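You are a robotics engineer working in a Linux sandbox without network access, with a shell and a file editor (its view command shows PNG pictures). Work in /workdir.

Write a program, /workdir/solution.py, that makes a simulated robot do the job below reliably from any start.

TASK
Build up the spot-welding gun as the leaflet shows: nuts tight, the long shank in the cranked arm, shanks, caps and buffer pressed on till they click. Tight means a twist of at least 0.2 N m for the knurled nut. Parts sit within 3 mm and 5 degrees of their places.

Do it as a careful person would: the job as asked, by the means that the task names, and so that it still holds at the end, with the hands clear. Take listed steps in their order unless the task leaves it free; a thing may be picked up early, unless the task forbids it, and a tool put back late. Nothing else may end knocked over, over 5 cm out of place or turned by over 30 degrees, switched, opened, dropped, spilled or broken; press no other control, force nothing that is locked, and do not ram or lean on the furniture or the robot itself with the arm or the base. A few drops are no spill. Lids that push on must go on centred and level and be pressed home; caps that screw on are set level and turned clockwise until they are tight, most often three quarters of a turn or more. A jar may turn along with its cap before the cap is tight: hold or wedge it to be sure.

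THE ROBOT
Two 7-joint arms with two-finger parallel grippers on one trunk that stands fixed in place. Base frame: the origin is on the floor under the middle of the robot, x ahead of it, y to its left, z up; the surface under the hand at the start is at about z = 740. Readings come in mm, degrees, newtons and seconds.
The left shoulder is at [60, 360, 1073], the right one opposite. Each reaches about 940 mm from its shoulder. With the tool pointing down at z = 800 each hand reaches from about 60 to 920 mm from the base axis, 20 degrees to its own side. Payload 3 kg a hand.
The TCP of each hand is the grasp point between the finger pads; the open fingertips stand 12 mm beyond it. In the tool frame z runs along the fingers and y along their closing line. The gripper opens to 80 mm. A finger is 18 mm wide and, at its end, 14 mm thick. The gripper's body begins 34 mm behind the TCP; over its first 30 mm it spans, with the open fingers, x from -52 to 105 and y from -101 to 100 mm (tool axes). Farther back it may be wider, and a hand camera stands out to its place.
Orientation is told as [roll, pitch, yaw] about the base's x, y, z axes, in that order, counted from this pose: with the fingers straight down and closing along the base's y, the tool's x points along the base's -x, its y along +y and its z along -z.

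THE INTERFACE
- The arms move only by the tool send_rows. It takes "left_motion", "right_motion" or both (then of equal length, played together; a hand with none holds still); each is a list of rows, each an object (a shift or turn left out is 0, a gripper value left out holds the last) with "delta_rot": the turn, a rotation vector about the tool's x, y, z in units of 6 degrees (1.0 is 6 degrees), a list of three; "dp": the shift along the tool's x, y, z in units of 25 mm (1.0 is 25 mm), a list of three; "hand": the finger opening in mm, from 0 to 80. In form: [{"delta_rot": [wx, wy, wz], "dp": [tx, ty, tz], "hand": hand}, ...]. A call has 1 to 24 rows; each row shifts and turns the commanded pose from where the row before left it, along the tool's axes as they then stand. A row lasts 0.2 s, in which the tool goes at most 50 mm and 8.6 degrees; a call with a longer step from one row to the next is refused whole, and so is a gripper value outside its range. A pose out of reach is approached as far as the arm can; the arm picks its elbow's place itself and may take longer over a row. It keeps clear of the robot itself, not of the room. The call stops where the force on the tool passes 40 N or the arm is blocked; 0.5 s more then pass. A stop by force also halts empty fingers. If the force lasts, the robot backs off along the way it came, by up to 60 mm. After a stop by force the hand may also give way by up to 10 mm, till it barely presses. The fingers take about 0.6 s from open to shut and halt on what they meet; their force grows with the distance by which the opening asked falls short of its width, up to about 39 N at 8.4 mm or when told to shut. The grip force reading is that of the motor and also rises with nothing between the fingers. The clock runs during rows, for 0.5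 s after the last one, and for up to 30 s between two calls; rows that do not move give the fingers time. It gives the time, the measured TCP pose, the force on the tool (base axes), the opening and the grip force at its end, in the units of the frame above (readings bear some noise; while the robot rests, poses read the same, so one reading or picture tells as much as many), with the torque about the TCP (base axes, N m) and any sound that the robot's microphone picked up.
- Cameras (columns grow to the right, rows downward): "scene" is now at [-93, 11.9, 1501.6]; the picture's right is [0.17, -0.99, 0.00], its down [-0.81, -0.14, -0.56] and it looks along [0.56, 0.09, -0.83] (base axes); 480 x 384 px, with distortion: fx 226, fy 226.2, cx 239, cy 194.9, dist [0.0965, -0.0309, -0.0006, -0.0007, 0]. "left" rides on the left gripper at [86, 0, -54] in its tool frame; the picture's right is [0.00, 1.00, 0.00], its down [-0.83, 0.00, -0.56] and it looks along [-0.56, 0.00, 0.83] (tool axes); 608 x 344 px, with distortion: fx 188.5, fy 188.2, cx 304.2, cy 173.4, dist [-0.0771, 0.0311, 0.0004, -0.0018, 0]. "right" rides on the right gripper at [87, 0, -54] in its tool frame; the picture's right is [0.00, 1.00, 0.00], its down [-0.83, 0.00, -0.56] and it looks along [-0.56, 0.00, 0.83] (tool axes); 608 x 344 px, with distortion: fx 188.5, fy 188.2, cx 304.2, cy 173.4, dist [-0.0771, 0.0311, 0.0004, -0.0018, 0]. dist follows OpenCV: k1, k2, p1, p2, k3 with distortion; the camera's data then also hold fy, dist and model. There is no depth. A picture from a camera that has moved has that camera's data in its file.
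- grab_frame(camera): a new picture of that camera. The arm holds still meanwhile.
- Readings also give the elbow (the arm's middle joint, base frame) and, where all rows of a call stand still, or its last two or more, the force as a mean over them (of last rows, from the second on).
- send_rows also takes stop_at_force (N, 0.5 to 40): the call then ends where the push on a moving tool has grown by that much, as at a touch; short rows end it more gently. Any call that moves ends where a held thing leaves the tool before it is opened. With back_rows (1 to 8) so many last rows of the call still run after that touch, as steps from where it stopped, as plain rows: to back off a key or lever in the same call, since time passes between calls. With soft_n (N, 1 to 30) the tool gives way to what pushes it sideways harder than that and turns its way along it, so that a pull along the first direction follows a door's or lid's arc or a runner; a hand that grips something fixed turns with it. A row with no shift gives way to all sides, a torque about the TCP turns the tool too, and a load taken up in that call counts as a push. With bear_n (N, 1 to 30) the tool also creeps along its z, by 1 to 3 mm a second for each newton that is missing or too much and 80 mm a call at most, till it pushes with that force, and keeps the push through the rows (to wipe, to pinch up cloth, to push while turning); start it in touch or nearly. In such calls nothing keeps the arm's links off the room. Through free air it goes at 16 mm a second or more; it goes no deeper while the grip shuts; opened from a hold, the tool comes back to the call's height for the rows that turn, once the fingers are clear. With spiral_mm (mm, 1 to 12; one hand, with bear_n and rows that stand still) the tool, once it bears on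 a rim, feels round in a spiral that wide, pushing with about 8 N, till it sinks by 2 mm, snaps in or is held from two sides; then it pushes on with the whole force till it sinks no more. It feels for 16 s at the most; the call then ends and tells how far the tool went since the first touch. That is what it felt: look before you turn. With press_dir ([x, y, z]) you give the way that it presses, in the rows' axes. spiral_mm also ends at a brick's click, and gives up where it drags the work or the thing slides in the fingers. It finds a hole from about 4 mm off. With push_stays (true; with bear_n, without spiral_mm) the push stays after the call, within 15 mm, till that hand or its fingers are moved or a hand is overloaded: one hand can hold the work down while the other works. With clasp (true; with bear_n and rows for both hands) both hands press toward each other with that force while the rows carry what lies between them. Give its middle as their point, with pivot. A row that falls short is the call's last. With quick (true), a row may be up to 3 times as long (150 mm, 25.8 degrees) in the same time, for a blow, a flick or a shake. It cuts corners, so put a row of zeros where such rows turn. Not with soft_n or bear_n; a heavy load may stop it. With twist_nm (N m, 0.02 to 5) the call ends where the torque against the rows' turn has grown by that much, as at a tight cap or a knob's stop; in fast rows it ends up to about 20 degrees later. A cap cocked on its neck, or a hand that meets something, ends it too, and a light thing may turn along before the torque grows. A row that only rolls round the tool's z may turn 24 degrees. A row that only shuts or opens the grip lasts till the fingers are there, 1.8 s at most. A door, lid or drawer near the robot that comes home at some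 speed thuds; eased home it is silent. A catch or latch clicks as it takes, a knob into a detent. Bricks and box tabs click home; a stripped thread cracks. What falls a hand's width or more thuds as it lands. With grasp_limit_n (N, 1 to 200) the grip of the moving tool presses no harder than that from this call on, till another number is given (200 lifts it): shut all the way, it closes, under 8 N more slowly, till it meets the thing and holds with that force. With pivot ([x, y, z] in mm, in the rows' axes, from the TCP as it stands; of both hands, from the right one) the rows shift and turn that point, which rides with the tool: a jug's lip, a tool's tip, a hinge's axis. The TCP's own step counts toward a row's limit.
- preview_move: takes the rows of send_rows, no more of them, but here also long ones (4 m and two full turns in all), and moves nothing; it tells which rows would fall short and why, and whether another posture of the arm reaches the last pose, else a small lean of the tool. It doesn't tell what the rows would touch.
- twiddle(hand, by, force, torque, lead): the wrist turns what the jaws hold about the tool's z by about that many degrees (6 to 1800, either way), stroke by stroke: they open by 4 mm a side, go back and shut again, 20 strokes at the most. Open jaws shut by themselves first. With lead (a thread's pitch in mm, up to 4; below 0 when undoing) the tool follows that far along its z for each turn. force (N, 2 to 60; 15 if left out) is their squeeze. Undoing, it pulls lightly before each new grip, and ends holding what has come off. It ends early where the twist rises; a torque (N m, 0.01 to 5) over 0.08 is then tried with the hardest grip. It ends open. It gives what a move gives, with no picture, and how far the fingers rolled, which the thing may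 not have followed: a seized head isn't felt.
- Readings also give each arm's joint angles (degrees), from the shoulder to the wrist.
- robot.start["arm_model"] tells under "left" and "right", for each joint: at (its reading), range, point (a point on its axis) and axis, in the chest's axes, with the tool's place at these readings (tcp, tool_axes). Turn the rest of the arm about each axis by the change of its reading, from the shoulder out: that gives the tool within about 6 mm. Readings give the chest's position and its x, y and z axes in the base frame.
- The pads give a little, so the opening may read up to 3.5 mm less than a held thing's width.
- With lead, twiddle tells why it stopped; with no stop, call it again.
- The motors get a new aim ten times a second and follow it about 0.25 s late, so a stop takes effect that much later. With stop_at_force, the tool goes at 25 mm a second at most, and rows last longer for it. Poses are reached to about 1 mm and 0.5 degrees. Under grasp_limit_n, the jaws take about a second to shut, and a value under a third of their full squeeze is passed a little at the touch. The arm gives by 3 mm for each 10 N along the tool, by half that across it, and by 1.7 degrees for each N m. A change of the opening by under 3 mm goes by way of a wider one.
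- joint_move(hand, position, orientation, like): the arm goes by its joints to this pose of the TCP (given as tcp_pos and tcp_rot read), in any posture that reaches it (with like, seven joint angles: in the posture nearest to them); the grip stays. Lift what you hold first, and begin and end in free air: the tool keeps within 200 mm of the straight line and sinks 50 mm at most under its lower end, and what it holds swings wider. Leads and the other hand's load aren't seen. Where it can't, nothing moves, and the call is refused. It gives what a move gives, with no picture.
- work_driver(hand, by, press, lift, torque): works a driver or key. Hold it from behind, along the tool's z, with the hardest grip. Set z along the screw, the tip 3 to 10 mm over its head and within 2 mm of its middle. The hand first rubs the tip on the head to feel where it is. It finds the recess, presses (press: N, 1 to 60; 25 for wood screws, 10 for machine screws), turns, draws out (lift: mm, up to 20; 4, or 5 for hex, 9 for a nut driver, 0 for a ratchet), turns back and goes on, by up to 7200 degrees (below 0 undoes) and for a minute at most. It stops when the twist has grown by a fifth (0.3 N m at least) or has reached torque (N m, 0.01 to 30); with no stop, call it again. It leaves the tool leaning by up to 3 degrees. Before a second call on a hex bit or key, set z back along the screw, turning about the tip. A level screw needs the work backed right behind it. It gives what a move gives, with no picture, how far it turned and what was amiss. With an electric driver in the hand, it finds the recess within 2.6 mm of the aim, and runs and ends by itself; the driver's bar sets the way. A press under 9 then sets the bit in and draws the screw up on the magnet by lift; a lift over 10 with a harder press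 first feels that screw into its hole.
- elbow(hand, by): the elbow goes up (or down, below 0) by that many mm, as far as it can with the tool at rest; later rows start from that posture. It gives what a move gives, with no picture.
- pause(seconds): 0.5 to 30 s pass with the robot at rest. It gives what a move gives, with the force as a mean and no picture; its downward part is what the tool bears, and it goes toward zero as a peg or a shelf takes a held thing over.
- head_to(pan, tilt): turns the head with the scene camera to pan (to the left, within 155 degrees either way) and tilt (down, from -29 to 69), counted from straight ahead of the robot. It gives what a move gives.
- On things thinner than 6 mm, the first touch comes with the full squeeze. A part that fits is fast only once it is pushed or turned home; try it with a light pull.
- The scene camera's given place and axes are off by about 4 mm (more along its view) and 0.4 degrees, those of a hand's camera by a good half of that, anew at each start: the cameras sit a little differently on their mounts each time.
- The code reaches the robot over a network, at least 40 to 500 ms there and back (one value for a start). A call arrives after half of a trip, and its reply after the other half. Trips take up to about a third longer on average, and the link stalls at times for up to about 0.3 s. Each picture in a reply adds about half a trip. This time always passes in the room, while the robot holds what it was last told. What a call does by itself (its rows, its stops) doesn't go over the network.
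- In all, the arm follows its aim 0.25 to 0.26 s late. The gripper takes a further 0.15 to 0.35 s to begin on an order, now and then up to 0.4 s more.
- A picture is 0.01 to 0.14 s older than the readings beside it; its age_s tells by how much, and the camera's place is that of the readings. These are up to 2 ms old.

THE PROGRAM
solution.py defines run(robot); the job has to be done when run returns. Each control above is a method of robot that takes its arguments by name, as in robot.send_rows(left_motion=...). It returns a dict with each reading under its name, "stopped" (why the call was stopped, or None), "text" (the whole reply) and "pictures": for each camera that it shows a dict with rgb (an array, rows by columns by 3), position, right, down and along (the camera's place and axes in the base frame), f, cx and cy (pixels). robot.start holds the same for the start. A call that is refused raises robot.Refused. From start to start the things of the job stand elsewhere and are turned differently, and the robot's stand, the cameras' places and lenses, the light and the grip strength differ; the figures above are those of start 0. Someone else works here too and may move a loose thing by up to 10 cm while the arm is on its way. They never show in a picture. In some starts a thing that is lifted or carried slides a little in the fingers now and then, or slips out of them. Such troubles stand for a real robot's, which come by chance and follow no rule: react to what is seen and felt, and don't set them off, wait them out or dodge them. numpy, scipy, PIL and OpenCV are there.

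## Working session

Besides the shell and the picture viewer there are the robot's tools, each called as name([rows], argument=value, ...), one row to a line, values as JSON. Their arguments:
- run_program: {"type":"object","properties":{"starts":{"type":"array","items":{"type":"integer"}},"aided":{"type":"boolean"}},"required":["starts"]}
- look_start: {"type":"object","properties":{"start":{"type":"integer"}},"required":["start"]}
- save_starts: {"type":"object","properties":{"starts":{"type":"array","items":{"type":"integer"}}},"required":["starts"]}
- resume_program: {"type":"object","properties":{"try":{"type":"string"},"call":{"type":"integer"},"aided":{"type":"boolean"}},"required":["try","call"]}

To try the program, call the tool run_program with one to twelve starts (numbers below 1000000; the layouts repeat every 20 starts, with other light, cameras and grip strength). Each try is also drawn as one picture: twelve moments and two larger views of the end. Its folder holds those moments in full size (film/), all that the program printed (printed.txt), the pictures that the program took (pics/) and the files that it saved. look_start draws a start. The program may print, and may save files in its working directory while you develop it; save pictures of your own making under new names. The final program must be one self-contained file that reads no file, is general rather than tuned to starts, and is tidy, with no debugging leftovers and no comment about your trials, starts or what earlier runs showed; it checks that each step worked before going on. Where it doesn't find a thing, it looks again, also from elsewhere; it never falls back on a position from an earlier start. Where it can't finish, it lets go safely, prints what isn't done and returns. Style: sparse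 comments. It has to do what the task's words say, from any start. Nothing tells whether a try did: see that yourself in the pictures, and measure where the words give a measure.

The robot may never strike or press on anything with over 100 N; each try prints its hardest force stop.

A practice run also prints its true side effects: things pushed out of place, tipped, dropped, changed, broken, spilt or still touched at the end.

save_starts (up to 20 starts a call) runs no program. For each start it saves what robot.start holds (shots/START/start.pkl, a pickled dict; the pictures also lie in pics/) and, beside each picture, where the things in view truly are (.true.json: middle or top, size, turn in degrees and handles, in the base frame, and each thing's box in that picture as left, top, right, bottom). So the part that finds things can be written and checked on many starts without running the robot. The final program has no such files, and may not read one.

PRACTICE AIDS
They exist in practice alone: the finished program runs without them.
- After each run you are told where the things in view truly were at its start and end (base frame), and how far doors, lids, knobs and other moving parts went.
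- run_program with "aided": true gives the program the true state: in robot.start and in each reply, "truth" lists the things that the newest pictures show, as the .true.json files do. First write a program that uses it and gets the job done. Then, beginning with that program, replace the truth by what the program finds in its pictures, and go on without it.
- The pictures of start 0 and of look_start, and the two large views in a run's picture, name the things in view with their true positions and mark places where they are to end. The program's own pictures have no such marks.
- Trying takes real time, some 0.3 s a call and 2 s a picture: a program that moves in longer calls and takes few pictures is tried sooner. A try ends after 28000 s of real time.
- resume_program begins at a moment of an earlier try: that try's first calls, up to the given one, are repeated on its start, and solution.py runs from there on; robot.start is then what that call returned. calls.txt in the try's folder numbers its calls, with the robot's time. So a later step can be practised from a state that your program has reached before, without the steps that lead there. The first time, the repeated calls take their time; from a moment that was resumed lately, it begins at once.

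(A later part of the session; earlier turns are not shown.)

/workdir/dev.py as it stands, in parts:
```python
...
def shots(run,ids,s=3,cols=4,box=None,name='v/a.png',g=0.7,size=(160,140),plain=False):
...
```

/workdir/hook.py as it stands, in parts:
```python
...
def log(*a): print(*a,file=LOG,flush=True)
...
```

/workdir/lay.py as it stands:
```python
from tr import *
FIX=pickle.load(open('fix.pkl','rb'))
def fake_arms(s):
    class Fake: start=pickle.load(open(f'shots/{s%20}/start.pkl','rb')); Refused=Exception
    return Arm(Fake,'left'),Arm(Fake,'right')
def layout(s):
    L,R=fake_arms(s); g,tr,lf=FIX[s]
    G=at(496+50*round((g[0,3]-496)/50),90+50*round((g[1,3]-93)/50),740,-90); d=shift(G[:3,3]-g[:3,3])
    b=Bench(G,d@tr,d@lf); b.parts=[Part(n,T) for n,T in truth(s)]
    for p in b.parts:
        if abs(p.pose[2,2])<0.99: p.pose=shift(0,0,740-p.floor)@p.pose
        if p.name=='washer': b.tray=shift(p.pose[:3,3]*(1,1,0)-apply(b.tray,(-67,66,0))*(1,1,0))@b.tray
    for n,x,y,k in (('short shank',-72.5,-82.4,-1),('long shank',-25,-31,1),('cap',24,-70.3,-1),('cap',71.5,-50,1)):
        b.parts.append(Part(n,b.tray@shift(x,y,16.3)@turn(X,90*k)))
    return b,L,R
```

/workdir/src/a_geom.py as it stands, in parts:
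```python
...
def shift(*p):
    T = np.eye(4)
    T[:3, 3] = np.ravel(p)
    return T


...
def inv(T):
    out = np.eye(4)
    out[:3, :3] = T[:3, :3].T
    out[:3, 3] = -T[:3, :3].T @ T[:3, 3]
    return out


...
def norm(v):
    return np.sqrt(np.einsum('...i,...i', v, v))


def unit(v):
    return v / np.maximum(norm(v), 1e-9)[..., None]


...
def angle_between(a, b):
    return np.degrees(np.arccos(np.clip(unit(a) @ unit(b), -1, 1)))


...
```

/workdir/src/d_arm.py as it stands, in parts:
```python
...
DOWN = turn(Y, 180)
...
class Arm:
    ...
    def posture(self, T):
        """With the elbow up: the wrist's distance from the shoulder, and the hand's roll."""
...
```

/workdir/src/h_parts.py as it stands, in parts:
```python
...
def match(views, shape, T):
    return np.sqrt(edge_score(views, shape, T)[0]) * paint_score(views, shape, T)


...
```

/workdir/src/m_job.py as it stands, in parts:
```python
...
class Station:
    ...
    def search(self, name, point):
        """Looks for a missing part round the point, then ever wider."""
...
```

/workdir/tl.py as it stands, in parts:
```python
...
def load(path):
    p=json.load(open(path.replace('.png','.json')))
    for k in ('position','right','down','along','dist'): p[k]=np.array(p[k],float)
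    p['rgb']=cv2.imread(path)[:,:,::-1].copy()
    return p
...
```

```bash
cd /workdir && cat > post.py <<'EOF'
from dev import *
import re,glob
rows=[]
for f in glob.glob('runs/01[123]*/log.txt'):
    for l in open(f):
        m=re.search(r'\] ([lr]) \S+ .*? t[\d.]+ \[([^]]*)\] r\[([^]]*)\].* q\[([^]]*)\]',l)
        if m: rows.append((m[1],*[np.array(x.split(),float) for x in m.groups()[1:]]))
st=pickle.load(open('shots/0/start.pkl','rb'))
class R: start=st
A={'l':Arm(R,'left'),'r':Arm(R,'right')}
out=[]
for h,p,r,q in rows[::3]:
    T=shift(p); T[:3,:3]=Rotation.from_euler('xyz',r,degrees=True).as_matrix()@DOWN[:3,:3]
    d,roll=A[h].posture(T); out.append((d,roll,*q,norm((p-A[h].shoulder)[:2]),p[2],A[h].side,angle_between(T[:3,2],-Z)))
out=np.array(out); print(len(out))
for lo in range(200,740,20):
    s=out[(out[:,0]>=lo)&(out[:,0]<lo+20)]
    if len(s): print(lo,len(s),'q4 %.0f..%.0f'%(s[:,5].min(),s[:,5].max()),'q2 %.0f..%.0f'%(s[:,3].min(),s[:,3].max()),'q6 %.0f..%.0f'%(s[:,7].min(),s[:,7].max()),'q3 %.0f..%.0f'%(s[:,4].min(),s[:,4].max()))
print(out[out[:,5]>168].round(0)[::3])
m=st['arm_model']['left']
for k,v in (m.items() if isinstance(m,dict) else enumerate(m)): print(k,v)
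EOF
OMP_NUM_THREADS=1 python post.py; grep -h -m3 -B1 "travel failed left .331" runs/012_start14/log.txt | cut -c1-420 | head -4
```

```text
3489
240 3 q4 163..168 q2 -13..7 q6 7..16 q3 -23..22
260 56 q4 158..165 q2 -55..76 q6 1..89 q3 -48..126
280 143 q4 147..162 q2 -51..23 q6 0..68 q3 -39..40
300 58 q4 150..158 q2 -44..22 q6 -9..64 q3 -51..134
320 159 q4 142..155 q2 -29..41 q6 -20..60 q3 -39..125
340 206 q4 136..151 q2 -19..35 q6 -19..60 q3 -41..64
360 100 q4 133..148 q2 -15..27 q6 -1..62 q3 -26..63
380 162 q4 139..145 q2 -4..29 q6 3..44 q3 -25..62
400 167 q4 132..143 q2 7..36 q6 -11..39 q3 -38..42
420 209 q4 131..136 q2 3..31 q6 10..46 q3 -27..45
440 130 q4 126..132 q2 -28..33 q6 9..73 q3 -30..59
460 422 q4 121..128 q2 -42..54 q6 11..76 q3 -46..140
480 189 q4 118..124 q2 -19..43 q6 13..53 q3 -29..153
500 138 q4 113..119 q2 14..44 q6 6..51 q3 -24..48
520 103 q4 107..115 q2 -36..44 q6 6..66 q3 -44..137
540 243 q4 103..110 q2 21..49 q6 19..66 q3 -22..50
560 214 q4 97..105 q2 30..52 q6 -9..64 q3 -31..48
580 171 q4 93..100 q2 32..53 q6 25..67 q3 -33..46
600 236 q4 87..94 q2 35..60 q6 40..68 q3 -33..54
620 148 q4 79..88 q2 -65..61 q6 22..74 q3 -30..142
640 147 q4 74..81 q2 46..62 q6 32..59 q3 -17..36
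660 19 q4 68..73 q2 49..62 q6 40..94 q3 -12..20
680 32 q4 58..63 q2 61..68 q6 40..43 q3 -20..-8
[[ 180. -180.   75.  -83.  -52.  174.  -68.   69. -136.  310. 1033.    1.   25.]
 [ 181. -180.   74.  -82.  -51.  174.  -68.   68. -136.  311. 1032.    1.   25.]
 [ 181. -180.   74.  -82.  -51.  174.  -67.   67. -136.  311. 1034.    1.   25.]
 [ 181. -180.   73.  -81.  -50.  174.  -67.   66. -136.  310. 1034.    1.   25.]
 [ 180. -180.   75.  -83.  -52.  174.  -68.   68. -136.  311. 1033.    1.   25.]
 [ 181. -180.   74.  -82.  -51.  174.  -68.   68. -136.  311. 1033.    1.   25.]
 [ 180. -180.   76.  -85.  -52.  174.  -69.   70. -135.  309. 1033.    1.   25.]
 [ 177.  176.   57.  -98.  -50.  174.  -65.   91. -130.  271. 1031.   -1.   18.]
 [ 177.  176.   57.  -98.  -50.  174.  -65.   91. -130.  271. 1031.   -1.   18.]
 [ 177.  176.   57.  -98.  -50.  174.  -65.   91. -130.  271. 1031.   -1.   18.]
 [ 177.  176.   57.  -98.  -50.  174.  -65.   91. -130.  271. 1031.   -1.   18.]
 [ 177.  176.   57.  -98.  -50.  174.  -65.   91. -130.  271. 1031.   -1.   18.]]
at [16.6, 13.05, 4.92, 106.21, -1.27, 60.79, 22.05]
range [[-164.0, 164.0], [-99.0, 99.0], [-164.0, 164.0], [6.0, 174.0], [-164.0, 164.0], [-33.0, 179.0], [-209.0, 119.0]]
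point [[60.0, 360.0, 0.0], [60.0, 360.0, 0.0], [128.4, 339.6, 307.8], [203.1, 309.9, 289.3], [551.8, 170.9, 173.9], [551.8, 170.9, 173.9], [633.4, 137.9, 66.9]]
axis [[0.0, 0.0, -1.0], [0.2858, 0.9583, 0.0], [-0.2164, 0.0645, -0.9742], [0.3648, 0.9309, -0.0194], [-0.8091, 0.3273, 0.488], [0.375, 0.927, 0.0], [0.0, 0.0, 1.0]]
slides [False, False, False, False, False, False, False]
tcp [633.4, 137.9, -33.1]
tool_axes [[-1.0, -0.0004, 0.0], [-0.0004, 1.0, 0.0], [0.0, 0.0, -1.0]]
    [787] l 1  t1310.5 [330.7 208.3 1032.9] r[0.0 25.1 150.5] F[0.3 -0.4 0.5] M[0.02 0.01 -0.01] gap 38.8 gf 0.1 q[74 -83 -51 174 -68 68 -136] 
 !travel failed left [331.2 207.5 801.2] [330.4 206.6 1034.1] None
--
    [793] l 1  t1317.1 [330.8 207.6 1032.5] r[0.0 25.1 150.5] F[-0.4 0.4 0.1] M[0.01 0.0 -0.02] gap 38.8 gf 0.1 q[74 -82 -51 174 -68 68 -136] 
```

```bash
cd /workdir && python - <<'EOF'
import re
L=open('runs/012_start18/log.txt').read().split('\n')
i=[k for k,l in enumerate(L) if 'travel failed left [547.5' in l][0]
for l in L[i-12:i+16]:
    print(re.sub(r" F\[[^]]*\] M\[[^]]*\]| gf [\d.]+| t[\d.]+","",l)[:260])
EOF
grep -h "push" runs/012*/log.txt | grep "snap\|pop" | cut -c1-120 | head -20; python lg.py 012_start19 | tail -22 | cut -c1-220; tail -5 runs/012_start18/calls.txt | cut -c1-300
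```

```text
    [773] l 1  [402.1 211.1 774.3] r[0.0 24.9 118.5] gap 28.1 q[-43 37 43 143 -143 2 -107] 
    [774] l 1  [401.8 212.2 774.4] r[0.0 24.9 118.5] gap 28.1 q[-44 37 43 143 -143 2 -107] 
    [775] l 8 {'stop_at_force': 6} [401.8 212.0 756.8] r[0.0 24.9 118.5] gap 28.1 q[-43 41 42 142 -145 4 -108] 
    [776] l 2  [401.7 211.9 756.4] r[0.1 24.9 118.6] gap 13.9 q[-43 41 42 142 -145 4 -108] 
    [777] pic 120 left
  take p120 q0.40 off [-0.3 0.3 -0.1] 0.9  <T[-2.0 2.0 -0.6] y2>
  take gap 13.9/14.0
    [778] l 3  [403.0 211.2 810.4] r[0.1 24.9 118.6] gap 13.8 q[-44 29 44 145 -140 -4 -106] 
    [779] l 24  [356.7 235.3 821.3] r[0.1 25.0 -158.0] gap 13.9 q[-49 2 67 164 -105 18 -38] 
    [780] l 16  [266.3 88.4 840.2] r[0.3 25.1 -34.1] gap 13.8 q[-7 10 56 150 -2 49 17] 
    [781] l elbow {'by': 300} [266.4 88.7 840.1] r[0.3 25.1 -34.2] gap 13.8 q[-7 10 56 150 -2 49 17] 
    [782] l 1  [266.4 88.7 840.1] r[0.3 25.1 -34.2] gap 13.8 q[-7 10 56 150 -2 49 17] 
 !travel failed left [547.5 181.9 853.9] [267.9 88.4 839.7] None
 !bring failed gap 13.8
 !set_down
    [783] l 1  [265.7 88.2 860.3] r[0.3 25.1 -34.2] gap 13.8 q[-9 4 58 150 4 52 13] 
    [784] l elbow {'by': 300} [266.1 88.3 861.1] r[0.3 25.1 -34.2] gap 13.8 q[-9 4 58 150 4 52 13] 
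    [785] l 11  [310.5 270.0 763.2] r[0.3 25.1 -34.2] gap 13.8 q[-22 18 36 160 -33 35 13] 
    [786] l 6  [310.1 269.4 769.9] r[0.1 24.9 -34.4] gap 13.8 q[-25 16 40 160 -32 36 12] 
    [787] l 1  [310.2 269.6 761.7] r[0.1 24.9 -34.3] gap 13.8 q[-24 18 38 159 -35 35 14] 
 !travel failed left [362.1 181.3 777.5] [311.7 269.3 761.3] None
    [788] l 12 {'stop_at_force': 3} [310.2 269.6 756.5] r[0.1 24.9 -34.3] gap 13.8 q[-23 20 36 159 -36 35 16] {'stopped': "stopped in row 6 (left hand): the force on the tool changed by as much as was asked; the commanded pose now lies on the row's line as far
    [789] l 2  [309.8 269.5 756.5] r[0.1 24.9 -34.4] gap 26.0 q[-23 20 36 159 -36 35 16] 
    [790] l 3  [309.5 270.3 791.3] r[0.1 24.8 -34.3] gap 26.0 q[-28 10 45 162 -23 38 6] {'heard': 'thud'}
 !search shunt [272.4 239.7 747.8]
    [791] l 1  [309.8 269.7 810.2] r[0.1 24.9 -34.3] gap 26.0 q[-29 4 50 163 -13 40 -1] {'heard': 'thud'}
    [792] l elbow {'by': 300} [310.2 269.9 810.4] r[0.1 24.9 -34.3] gap 26.0 q[-29 4 50 163 -13 40 -1] 
    [793] l 3  [332.5 203.1 826.9] r[0.2 30.1 -29.4] gap 79.6 q[-23 12 51 150 -12 53 10] 
  push calls 5 at [-0.5 -1.5 0.3] drop 0 pecks 1 spirals 1 snap pitch 18
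  push calls 5 at [-0.8 2.9 0.3] drop 0 pecks 1 spirals 1 snap pitch 19
  push calls 7 at [0.1 1.1 -0.1] drop 0 pecks 1 spirals 0 snap pitch 0
 !push failed calls 5 at [-1.5 1.7 -14.6] drop 0 pecks 1 spirals 1 snap pitch 1
  push calls 4 at [1.2 2.7 -3.6] drop 0 pecks 1 spirals 1 snap pitch 0
  push calls 9 at [-0.3 0.8 -0.9] drop 0 pecks 1 spirals 0 snap pitch 10
  push calls 4 at [-0.2 2.5 -1.2] drop 0 pecks 1 spirals 1 snap pitch 11
  push calls 5 at [-2.1 -4.9 0.9] drop 0 pecks 1 spirals 1 snap pitch 1
  push calls 7 at [-1.5 0.3 -0.1] drop 0 pecks 1 spirals 0 snap pitch 0
  push calls 6 at [-1.2 -2.1 1.1] drop 0 pecks 1 spirals 1 snap pitch 4
  push calls 6 at [0.6 0.3 0.4] drop 0 pecks 1 spirals 0 popsnapsnap, pop pitch 10
  push calls 5 at [0.3 3.0 0.1] drop 0 pecks 1 spirals 1 snap pitch 1
  push calls 5 at [0.0 3.3 0.5] drop 0 pecks 1 spirals 1 snap pitch 18
STEP 6 cranked arm t610.0 pic55
 !hold False [0.0 0.0 0.0] [0.0 0.0 0.0]  <T[-7.8 -9.8 -39.1] t43 y10>
 !bring failed gap 33.0
 !set_down
 !search cranked arm [571.7 550.5 762.8]
 !review 3 last p61 forgot [] found ['cranked arm [572.3 552.8 760.5] t0 <T[-0.3 0.2 -0.5] t0 y-0>'] missing []
STEP 8 small bush t767.8 pic69
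 !push failed calls 6 at [4.8 3.4 3.2] drop 3 pecks 1 spirals 1  pitch 9
 !bring failed gap 18.3
 !set_down
 !search small bush [450.9 224.8 746.7]
 !review 3 last p76 forgot [] found ['small bush [449.0 221.2 747.0] t0 <T[-1.0 0.8 -0.0] t0>'] missing []
 !push failed calls 7 at [-6.1 -0.9 2.9] drop 3 pecks 1 spirals 2  pitch 1
 !push failed calls 8 at [-6.1 4.4 2.8] drop 3 pecks 1 spirals 3  pitch 1
 !set_down
 !search small bush [450.2 225.3 747.1]
 !review 3 last p83 forgot [] found ['small bush [448.4 225.7 747.1] t0 <T[-1.4 0.3 -0.1] t0>'] missing []
 !seen [87, 88, 89] h-0.1 q0.05  <T[44.1 88.4 -44.2] t67>
 !search small bush [708.9 81.6 775.0]
 !review 3 last p92 forgot [] found ['small bush [754.3 170.3 747.9] t67 <T[-1.3 -0.3 0.1] t67>'] missing []
 choose inf None None 1s
END calls 557 pics 92 sim 1073.4 real 1651 cpu 105 MB 310
896 1864.1 s send_rows
897 1867.3 s send_rows
898 1868.4 s send_rows
899 1873.3 s send_rows
900 1874.5 s send_rows
```

```bash
cd /workdir && cat >> post.py <<'EOF'
def planar(a,T):
    axis=T[:3,2]; fl=T[:3,3]-207*axis-a.shoulder; out=unit(fl*(1,1,0)); lean=math.atan2(axis@out,-axis[2]); side=math.degrees(math.asin(axis@np.cross(Z,out)))
    r=norm(fl[:2])-88*math.cos(lean); z=fl[2]-88*math.sin(lean); d=min(max(math.hypot(r,z),70),719)
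    dip=math.acos((d*d+392.8**2-326.6**2)/(2*d*392.8))+0.211-math.atan2(z,r)
    return 90-math.degrees(dip+lean),side,r,math.degrees(lean)
o=[]
for h,p,r,q in rows:
    T=shift(p); T[:3,:3]=Rotation.from_euler('xyz',r,degrees=True).as_matrix()@DOWN[:3,:3]
    o.append((*planar(A[h],T),*q))
o=np.array(o); print('=====')
for lo in range(-50,60,10):
  for t0,t1 in ((0,4),(4,12),(12,22),(22,70)):
    s=o[(o[:,0]>=lo)&(o[:,0]<lo+10)&(abs(o[:,1])>=t0)&(abs(o[:,1])<t1)]
    if len(s): print('bend',lo,'side',t0,len(s),'|q5| med %.0f max %.0f'%(np.median(abs(s[:,8])),abs(s[:,8]).max()),'|q3| med %.0f max %.0f'%(np.median(abs(s[:,6])),abs(s[:,6]).max()),'q6 med %.0f'%np.median(s[:,9]),'r %.0f'%np.median(s[:,2]))
EOF
OMP_NUM_THREADS=1 python post.py | sed -n '/=====/,$p'
```

```text
=====
bend -50 side 0 3 |q5| med 163 max 163 |q3| med 16 max 16 q6 med 15 r 217
bend -40 side 0 1 |q5| med 162 max 162 |q3| med 16 max 16 q6 med 10 r 215
bend -40 side 4 10 |q5| med 154 max 157 |q3| med 10 max 34 q6 med 13 r 284
bend -40 side 12 2 |q5| med 160 max 160 |q3| med 42 max 42 q6 med 4 r 292
bend -40 side 22 6 |q5| med 124 max 126 |q3| med 24 max 24 q6 med 29 r 227
bend -30 side 4 7 |q5| med 147 max 150 |q3| med 6 max 33 q6 med 6 r 284
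bend -30 side 12 11 |q5| med 145 max 164 |q3| med 43 max 46 q6 med 2 r 225
bend -30 side 22 1 |q5| med 119 max 119 |q3| med 24 max 24 q6 med 26 r 226
bend -20 side 0 17 |q5| med 35 max 98 |q3| med 14 max 30 q6 med -13 r 309
bend -20 side 4 12 |q5| med 68 max 114 |q3| med 40 max 43 q6 med -19 r 317
bend -20 side 12 11 |q5| med 96 max 140 |q3| med 33 max 67 q6 med -4 r 253
bend -10 side 0 31 |q5| med 52 max 88 |q3| med 4 max 23 q6 med -1 r 292
bend -10 side 4 2 |q5| med 55 max 61 |q3| med 20 max 37 q6 med -2 r 325
bend -10 side 12 8 |q5| med 88 max 90 |q3| med 34 max 38 q6 med 29 r 274
bend -10 side 22 1 |q5| med 82 max 82 |q3| med 22 max 22 q6 med 13 r 226
bend 0 side 0 297 |q5| med 16 max 57 |q3| med 8 max 41 q6 med 8 r 299
bend 0 side 4 21 |q5| med 53 max 70 |q3| med 10 max 19 q6 med 15 r 320
bend 0 side 12 41 |q5| med 50 max 82 |q3| med 11 max 50 q6 med 17 r 339
bend 0 side 22 4 |q5| med 18 max 18 |q3| med 49 max 52 q6 med 12 r 432
bend 10 side 0 1103 |q5| med 15 max 61 |q3| med 12 max 154 q6 med 17 r 347
bend 10 side 4 159 |q5| med 29 max 50 |q3| med 6 max 31 q6 med 16 r 350
bend 10 side 12 15 |q5| med 48 max 48 |q3| med 10 max 10 q6 med 18 r 340
bend 10 side 22 2 |q5| med 35 max 53 |q3| med 40 max 54 q6 med 20 r 432
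bend 20 side 0 2004 |q5| med 8 max 46 |q3| med 12 max 137 q6 med 26 r 425
bend 20 side 4 132 |q5| med 25 max 46 |q3| med 16 max 38 q6 med 30 r 400
bend 20 side 12 6 |q5| med 28 max 28 |q3| med 13 max 20 q6 med 30 r 301
bend 20 side 22 15 |q5| med 40 max 49 |q3| med 14 max 16 q6 med 34 r 373
bend 30 side 0 2262 |q5| med 13 max 69 |q3| med 16 max 158 q6 med 37 r 517
bend 30 side 4 179 |q5| med 13 max 49 |q3| med 19 max 50 q6 med 40 r 498
bend 30 side 12 61 |q5| med 28 max 45 |q3| med 12 max 134 q6 med 41 r 421
bend 30 side 22 10 |q5| med 56 max 70 |q3| med 18 max 21 q6 med 54 r 419
bend 40 side 0 2719 |q5| med 12 max 53 |q3| med 16 max 153 q6 med 45 r 578
bend 40 side 4 212 |q5| med 9 max 47 |q3| med 19 max 56 q6 med 45 r 644
bend 40 side 12 43 |q5| med 26 max 32 |q3| med 13 max 22 q6 med 49 r 507
bend 40 side 22 10 |q5| med 51 max 52 |q3| med 14 max 15 q6 med 62 r 562
bend 50 side 0 472 |q5| med 10 max 65 |q3| med 13 max 163 q6 med 54 r 635
bend 50 side 4 97 |q5| med 16 max 40 |q3| med 12 max 130 q6 med 56 r 579
bend 50 side 12 23 |q5| med 31 max 44 |q3| med 17 max 32 q6 med 61 r 598
bend 50 side 22 25 |q5| med 20 max 51 |q3| med 22 max 24 q6 med 55 r 473
```

```bash
cd /workdir && python - <<'EOF'
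import re,glob,numpy as np
from scipy.spatial.transform import Rotation as Ro
for name in ('cranked arm','straight arm','shunt'):
  print(name)
  for f in sorted(glob.glob('runs/01[123]*/log.txt')):
    L=open(f).read().split('\n')
    for i,l in enumerate(L):
        if l.startswith(' choose') and ' fit ' in l and name in l:
            out=[]; on=False; res=''
            for m in L[i+1:i+40]:
                if m.startswith('  take gap'): on=True; res=m.split()[2]
                if m.startswith((' choose','STEP')): break
                g=re.search(r'r\[([^]]*)\] F\[([^]]*)\] M\[([^]]*)\] gap ([\d.]+)',m)
                if on and g and len(out)<3:
                    R=Ro.from_euler('xyz',np.array(g[1].split(),float),degrees=True).as_matrix(); M=np.array(g[3].split(),float)@R
                    out.append('%s M%d,%d g%s'%(g[2].split()[2],M[0]*100,M[1]*100,g[4]))
                if on and m.startswith('  check_hold'): res+=' '+re.sub(r'.*(q[\d.]+).*?( t\d+.*)?$',r'\1\2',m); break
            if out: print(f[5:16],l.split()[3],l.split()[4],res,'|',' | '.join(out))
EOF
```

```text
cranked arm
011_start0/ L9/0 y11 33.2/32.3 q0.36 | -4.0 M-2,8 g33.2 | -3.3 M-1,10 g33.2
011_start4/ L24/0 y54 33.0/32.3 q0.12 | -3.4 M1,2 g33.0 | -3.3 M-2,1 g33.0
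011_start4/ L0/0 y-268 32.2/31.4 | 0.5 M-1,2 g0.0 | -0.2 M2,-2 g80.0 | -0.8 M0,0 g80.0
011_start4/ L0/0 y-265 32.6/31.4 q0.64 | -4.3 M3,-7 g32.6 | -3.6 M5,-7 g32.6 | -4.0 M2,-2 g32.6
011_start6/ L9/0 y-256 33.4/32.3 q0.22 | -5.2 M1,5 g33.5 | -3.6 M-3,12 g33.5
012_start12 L9/0 y47 33.0/32.3 q0.45 t1 y-0> | -4.6 M1,11 g33.0 | -3.7 M0,9 g33.0
012_start13 L9/0 y60 33.2/32.3 q0.47 t1 y0> | -4.2 M0,7 g33.2 | -4.4 M-3,7 g33.2
012_start14 L0/0 y51 32.7/31.4 q0.46 t0 y0> | -5.1 M1,7 g32.7 | -4.4 M-1,10 g32.7
012_start17 L17/0 y-243 33.3/32.3 q0.08 t44 y11> | -2.9 M-2,3 g33.5 | -4.8 M8,1 g33.4
012_start17 L0/0 y-57 32.5/31.4 q0.61 t1 y-0> | -4.1 M2,-5 g32.5 | -3.3 M5,-3 g32.5
012_start18 L9/0 y50 33.6/32.3 q0.14 t34 y5> | -2.7 M5,-11 g33.6 | -4.2 M0,-7 g33.4
012_start18 L9/0 y1 33.3/32.3 q0.35 t7 y0> | -3.5 M-1,10 g33.3 | -4.5 M-3,5 g33.3
012_start19 L9/0 y41 33.3/32.3 q0.05 t43 y9> | -3.0 M1,-4 g33.3 | -4.1 M15,2 g33.0
012_start19 L0/0 y-266 32.3/31.4 q0.65 t0 y0> | -3.9 M0,-4 g32.3 | -4.8 M0,-5 g32.3 | -4.5 M6,-1 g32.3
straight arm
011_start0/ R0/0 y-262 15.4/16.0 q0.81 | -5.6 M0,-2 g15.4 | -5.7 M-1,-3 g15.4
011_start1/ L9/0 y-73 15.8/16.0 q0.57 | -5.9 M0,1 g15.8 | -5.5 M-1,1 g15.5
011_start1/ L0/0 y29 15.6/16.0 q0.74 | -5.6 M0,1 g15.6 | -5.6 M-2,0 g15.6
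011_start4/ R0/0 y87 15.3/16.0 q0.76 | -5.8 M-1,-3 g15.3 | -5.4 M-1,-3 g15.3
011_start6/ R0/0 y84 15.5/16.0 q0.82 | -5.1 M0,1 g15.5 | -4.9 M0,3 g15.5
011_start6/ R0/0 y0 15.6/16.0 q0.77 | -5.2 M0,2 g15.6 | -4.5 M-1,-2 g15.7
012_start12 R-10/0 y83 15.7/16.0 q0.03 t44 y10> | -5.7 M-2,7 g15.7 | -3.2 M66,-2 g16.9
012_start12 R0/0 y0 15.6/16.0 q0.77 t0 y0> | -5.8 M-1,-9 g15.6 | -4.8 M0,-10 g15.6
012_start13 R0/0 y-269 15.3/16.0 q0.76 t1 y0> | -6.0 M0,-5 g15.3 | -5.5 M0,0 g15.3
012_start14 R0/0 y-267 15.4/16.0 q0.71 t0 y0> | -4.9 M4,2 g15.4 | -5.1 M-2,0 g15.4
012_start15 R17/0 y74 15.7/16.0 q0.57 t3 y-0> | -5.3 M0,2 g15.7 | -5.5 M1,-2 g15.7
012_start15 L0/0 y-89 15.8/16.0 q0.56 t1 y-0> | -5.0 M0,4 g15.8 | -4.5 M-2,0 g15.8
012_start16 R0/0 y87 15.8/16.0 | -6.5 M2,3 g15.8 | 0.2 M2,2 g0.2 | 0.0 M1,0 g0.2
012_start16 R0/0 y84 15.8/16.0 q0.70 t0 y-0> | -5.7 M0,-1 g15.8 | -5.2 M-1,-3 g15.8
012_start17 R0/0 y-261 15.6/16.0 q0.80 t0 y-0> | -4.9 M0,-3 g15.6 | -4.7 M0,-2 g15.6
012_start18 R0/0 y-269 15.6/16.0 q0.81 t0 y0> | -5.0 M0,-2 g15.6 | -4.4 M1,0 g15.6
012_start19 R0/0 y-267 15.5/16.0 q0.72 t0 y-0> | -5.4 M4,1 g15.5 | -5.6 M0,-1 g15.5
013_start10 L0/0 y-78 15.8/16.0 q0.71 t0 y-0> | -5.9 M-1,1 g15.8 | -5.4 M3,2 g15.8
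013_start10 L9/0 y89 15.7/16.0 q0.58 t3 y-0> | -5.0 M3,-1 g15.7 | -5.9 M0,-4 g15.7
013_start12 R-10/0 y83 15.6/16.0 q0.09 t27 y-0> | -6.2 M-1,6 g15.7 | -5.0 M-6,5 g15.6
013_start12 R0/0 y0 15.1/16.0 q0.74 t0 y-0> | -5.6 M1,-7 g15.1 | -3.7 M-4,-6 g15.1
013_start14 R0/0 y-267 15.8/16.0 q0.70 t0 y-0> | -5.0 M1,-3 g15.8 | -4.7 M0,0 g15.8
013_start15 R17/0 y74 15.7/16.0 q0.50 t5 y0> | -5.9 M1,-2 g15.7 | -5.8 M0,-4 g15.7
013_start15 L0/0 y-89 15.6/16.0 q0.78 t1 y0> | -5.6 M0,5 g15.6 | -5.1 M1,-1 g15.6
013_start15 L17/0 y89 16.0/16.0 q0.66 t1 y-0> | -5.3 M0,3 g16.0 | -4.8 M1,-3 g16.0
013_start15 R0/0 y-269 15.5/16.0 | -4.0 M-2,-5 g15.5 | 2.0 M-5,-1 g0.0 | 0.0 M0,0 g0.0
013_start15 R0/0 y89 15.8/16.0 | 1.6 M0,0 g0.1 | -0.4 M3,0 g0.1 | 0.2 M0,1 g0.1
013_start15 R0/0 y-269 15.8/16.0 | -3.9 M-4,11 g15.8 | 0.6 M-3,-1 g0.0 | 0.7 M2,4 g0.0
013_start15 R0/0 y-269 15.8/16.0 | 0.9 M-4,0 g0.0 | -0.5 M0,-7 g0.0 | -0.6 M-1,3 g0.0
013_start17 R0/0 y-261 15.5/16.0 q0.79 t1 y-0> | -5.1 M0,1 g15.5 | -6.2 M0,0 g15.5
013_start19 R0/0 y-267 15.5/16.0 q0.72 t0 y-0> | -5.8 M2,1 g15.5 | -4.4 M3,0 g15.5
013_start5/ R0/0 y-266 15.4/16.0 q0.73 t1 y0> | -4.6 M-1,0 g15.4 | -5.3 M-1,-1 g15.4
013_start9/ R0/0 y-265 15.4/16.0 q0.76 t0 y0> | -5.3 M2,-2 g15.4 | -5.1 M-3,-1 g15.4
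shunt
011_start4/ L9/0 y-246 15.1/14.0 q0.35 | -1.2 M6,-1 g15.1 | -1.6 M3,0 g15.1
012_start14 L0/0 y-57 16.5/14.0 q0.61 t0 y-1> | -2.1 M3,0 g16.5 | -1.0 M6,3 g16.5
012_start17 L0/0 y-3 16.3/14.0 q0.69 t0 y-0> | -2.1 M4,-4 g16.3 | -1.4 M5,0 g16.3
012_start18 L0/0 y15 16.0/14.0 q0.27 t3 y6> | -1.0 M-6,0 g16.0 | -2.7 M-2,-2 g15.4
012_start18 L24/0 y-241 13.9/14.0 | -1.8 M6,-1 g13.8 | -2.1 M2,0 g13.9 | -1.4 M0,-1 g13.8
```

```bash
cd /workdir && cat > com2.py <<'EOF'
from dev import *
import re,glob
for name in ('cranked arm','straight arm','shunt','clamp plate'):
  res=[]
  for f in sorted(glob.glob('runs/01[23]*/log.txt')):
    L=open(f).read().split('\n'); run=f.split('/')[1]
    for i,l in enumerate(L):
        if l.startswith(' choose') and ' fit ' in l and name in l:
            on=False; Ms=[]; Fs=[]; pic=None
            for m in L[i+1:i+40]:
                if m.startswith('  take gap'): on=True
                if m.startswith((' choose','STEP')): break
                g=re.search(r'r\[([^]]*)\] F\[([^]]*)\] M\[([^]]*)\] gap ([\d.]+)',m)
                if on and g:
                    R=Rotation.from_euler('xyz',np.array(g[1].split(),float),degrees=True).as_matrix()@DOWN[:3,:3]; Ms.append(np.array(g[3].split(),float)@R); Fs.append(np.array(g[2].split(),float)@R)
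                k=re.match(r'  check_hold p(\d+) q([\d.]+)',m)
                if on and k: pic=int(k[1]) if float(k[2])>.25 else None; break
            if pic:
                d=pickle.load(open(f'runs/{run}/p{pic:03d}.pkl','rb')); H=list(d['bench']['load'].values())[0][1]
                M=np.mean(Ms,0)@H[:3,:3]; F=np.mean(Fs,0)@H[:3,:3]; W={'cranked arm':4.2,'straight arm':5.4,'shunt':1.7,'clamp plate':1.1}[name]
                t=inv(H)[:3,3]; res.append((t[0]+1000*M[1]/W,t[1]-1000*M[0]/W,-F[2],t[0],t[1]))
  res=np.array(res); print(name,len(res),res.mean(0),res.std(0))
  if name[:2]=='cr': print(res)
EOF
OMP_NUM_THREADS=1 python com2.py; python lg.py 012_start13 1 v | sed -E "s/ gf [0-9.]+ q\[[^]]*\]//; s/ t[0-9.]+ / /" | cut -c1-210 | head -16
```

```text
cranked arm 6 [-56.07  26.86   4.22 -39.17  21.96] [2.75 5.79 0.33 2.67 1.29]
[[-58.02  34.94   4.15 -36.68  20.85]
 [-53.41  26.71   4.3  -36.71  20.84]
 [-60.94  34.14   4.75 -41.98  23.34]
 [-54.99  19.93   3.7  -40.91  23.25]
 [-56.08  23.01   4.   -36.24  20.36]
 [-52.98  22.41   4.4  -42.48  23.13]]
straight arm 20 [-62.94   0.54   5.22 -66.93  -0.09] [2.85 2.4  0.36 4.38 0.39]
shunt 3 [-67.57  30.5    1.72 -86.44  10.72] [8.29 6.44 0.12 0.47 0.39]
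clamp plate 16 [ 3.74 -6.04  0.98 -1.09 -0.13] [13.74 13.38  0.29  6.66  0.32]
STEP 1 clamp plate pic24
 choose 10.4 drag [-90.0 0.0] 5s
    [101] r 24  [392.2 -511.5 1012.1] r[0.3 0.0 21.0] F[0.4 -0.2 -1.1] M[0.0 -0.01 0.02] gap 22.4 
    [102] r 4  [312.3 -541.7 1038.3] r[0.3 0.1 10.5] F[-0.2 -0.2 1.1] M[-0.02 0.02 0.0] gap 22.4 
    [103] l 24  [521.6 271.8 831.6] r[-0.2 21.8 -179.9] F[0.2 -0.1 0.2] M[0.01 0.01 -0.02] gap 1.2 
    [104] l 2  [521.4 272.2 809.1] r[-0.2 21.8 -179.8] F[0.6 0.0 -0.4] M[0.02 0.02 0.02] gap 1.2 
    [105] pic 25 left
  approach p25 q0.52 off [-0.1 0.6 -0.0] 0.3  <T[-0.8 1.6 -0.2] y-1>
    [106] l 3  [524.1 272.0 803.5] r[0.5 23.0 -179.4] F[-1.2 -0.1 5.9] M[-0.02 -0.08 -0.03] gap 0.9 {row 3 (left hand): the force on the tool passed its limit at 41 N (the readings are from after the stop)'}
    [107] l 9 {'stop_at_force': 4} [524.1 272.2 803.8] r[0.4 22.8 -179.5] F[-1.0 0.0 2.0] M[-0.02 -0.02 0.02] gap 1.1 {row 2 (left hand): touch"}
    [108] l 3  [522.9 272.4 849.5] r[0.4 22.8 -179.5] F[0.4 0.5 0.8] M[0.01 -0.03 -0.02] gap 1.1 
 !search clamp plate [526.8 270.4 745.2]
    [109] l 23  [549.4 268.2 848.5] r[0.1 0.0 -10.7] F[0.9 1.1 0.7] M[0.01 0.02 -0.02] gap 79.8 
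    [110] pic 26 left
    [111] l 11  [536.9 293.3 849.7] r[0.2 0.4 64.1] F[0.1 -0.1 -1.5] M[-0.05 0.01 -0.02] gap 79.8 
    [112] pic 27 left
```

```bash
cd /workdir && cat dry.py && grep -n "approach p\|take p" runs/012_start14/log.txt | sed -n '13,18p' | cut -c1-100 && OMP_NUM_THREADS=1 python - <<'EOF'
from dev import *
I=pickle.load(open('runs/012_start14/items.pkl','rb'))
ids=[i for i in I if I[i][-1][0]=='cranked arm'][:6]; print(ids)
shots('012_start14',ids[:4],s=3,cols=2,size=(260,190))
EOF
```

```text
from lay import *
import glob
def bench_for(s):
    b,L,R=layout(s); gx,gy=b.gun[:2,3]
    f=glob.glob(f'/workdir/runs/0[01][09]_start{s}/survey.pkl')
    if f:
        d=pickle.load(open(f[-1],'rb'))
        if len(d['parts'])==20:
            b=Bench(d['gun'],d['tray'],d['leaflet']); b.parts=[Part(n,T) for n,T,_,_ in d['parts']]
    b.outline=Solid(box(gx-276,gx+430,gy-620,gy+660,0,2000),edges=False)
    return b,(L,R)
def desc(g): return '%s%d/%d'%(g.arm.name[0].upper(),np.degrees(np.arcsin(g.tool[2,0])),np.degrees(np.arcsin(g.tool[2,1])))
def dry(s,upto=20,loud=False):
    b,arms=bench_for(s); o=[]; t=time.time()
    for k,st in enumerate(STEPS[:upto]):
        target=b.seat(st)
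        for tries in range(5):
            ps=b.loose(st.name); t1=time.time()
            c,a=choose(b,arms,ps,target); dt=time.time()-t1; slow=' %.0fs'%dt if dt>5 else ''
            if a is None or c==np.inf: o.append(f'**{k} {st.name} FAIL**'); p=ps[0]; break
            if a[0]=='fit':
                p=a[1].part
                if c>6.5 or loud: o.append(f'{k} {st.name} {c:.1f} {desc(a[1])}{slow}')
                break
            if a[0]=='relay':
                g=a[1]; p=g.part; c2,T,rest=best_set_down(b,arms,g,g.held,target,lambda:onward_cost(b,arms,p,target)); p.pose=rest
                o.append(f'{k} {st.name} relay {c:.1f} {desc(g)} t{angle_between(T[:3,2],Z):.0f}{slow}')
            else:
                p=a[1]; p.pose=a[4]@p.pose; o.append(f'{k} {st.name} drag {c:.1f} {a[2].name[0]} {a[4][:2,3].round().astype(int).tolist()}{slow}')
        else: o.append('**LOOP**')
        p.pose=target; p.step=st
    print(s,'%.0fs'%(time.time()-t),' | '.join(o),flush=True); return b,arms
if __name__=='__main__':
    for s in sys.argv[1:]: dry(int(s))
390:  approach p46 q0.02 off [-2.2 0.4 -0.0] -2.0  <T[27.3 63.0 -1.0] t0 y3>
404:  approach p50 q0.69 off [-0.0 -0.1 0.2] -0.1  <T[-0.7 1.7 -1.6] t0 y-0>
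411:  take p51 q0.62 off [-0.1 0.0 0.3] -0.0  <T[-0.2 2.1 -1.9] t0 y-0>
446:  approach p54 q0.78 off [0.4 0.2 -0.0] 0.0  <T[-0.8 0.7 -0.3] t0>
453:  take p55 q0.71 off [1.1 0.1 0.1] 0.0  <T[-1.0 0.9 -0.4] t0>
488:  approach p58 q0.86 off [-0.3 -1.0 -0.0] 0.0  <T[-0.3 1.5 -0.5] t0>
[46, 50, 51, 52, 53]
```

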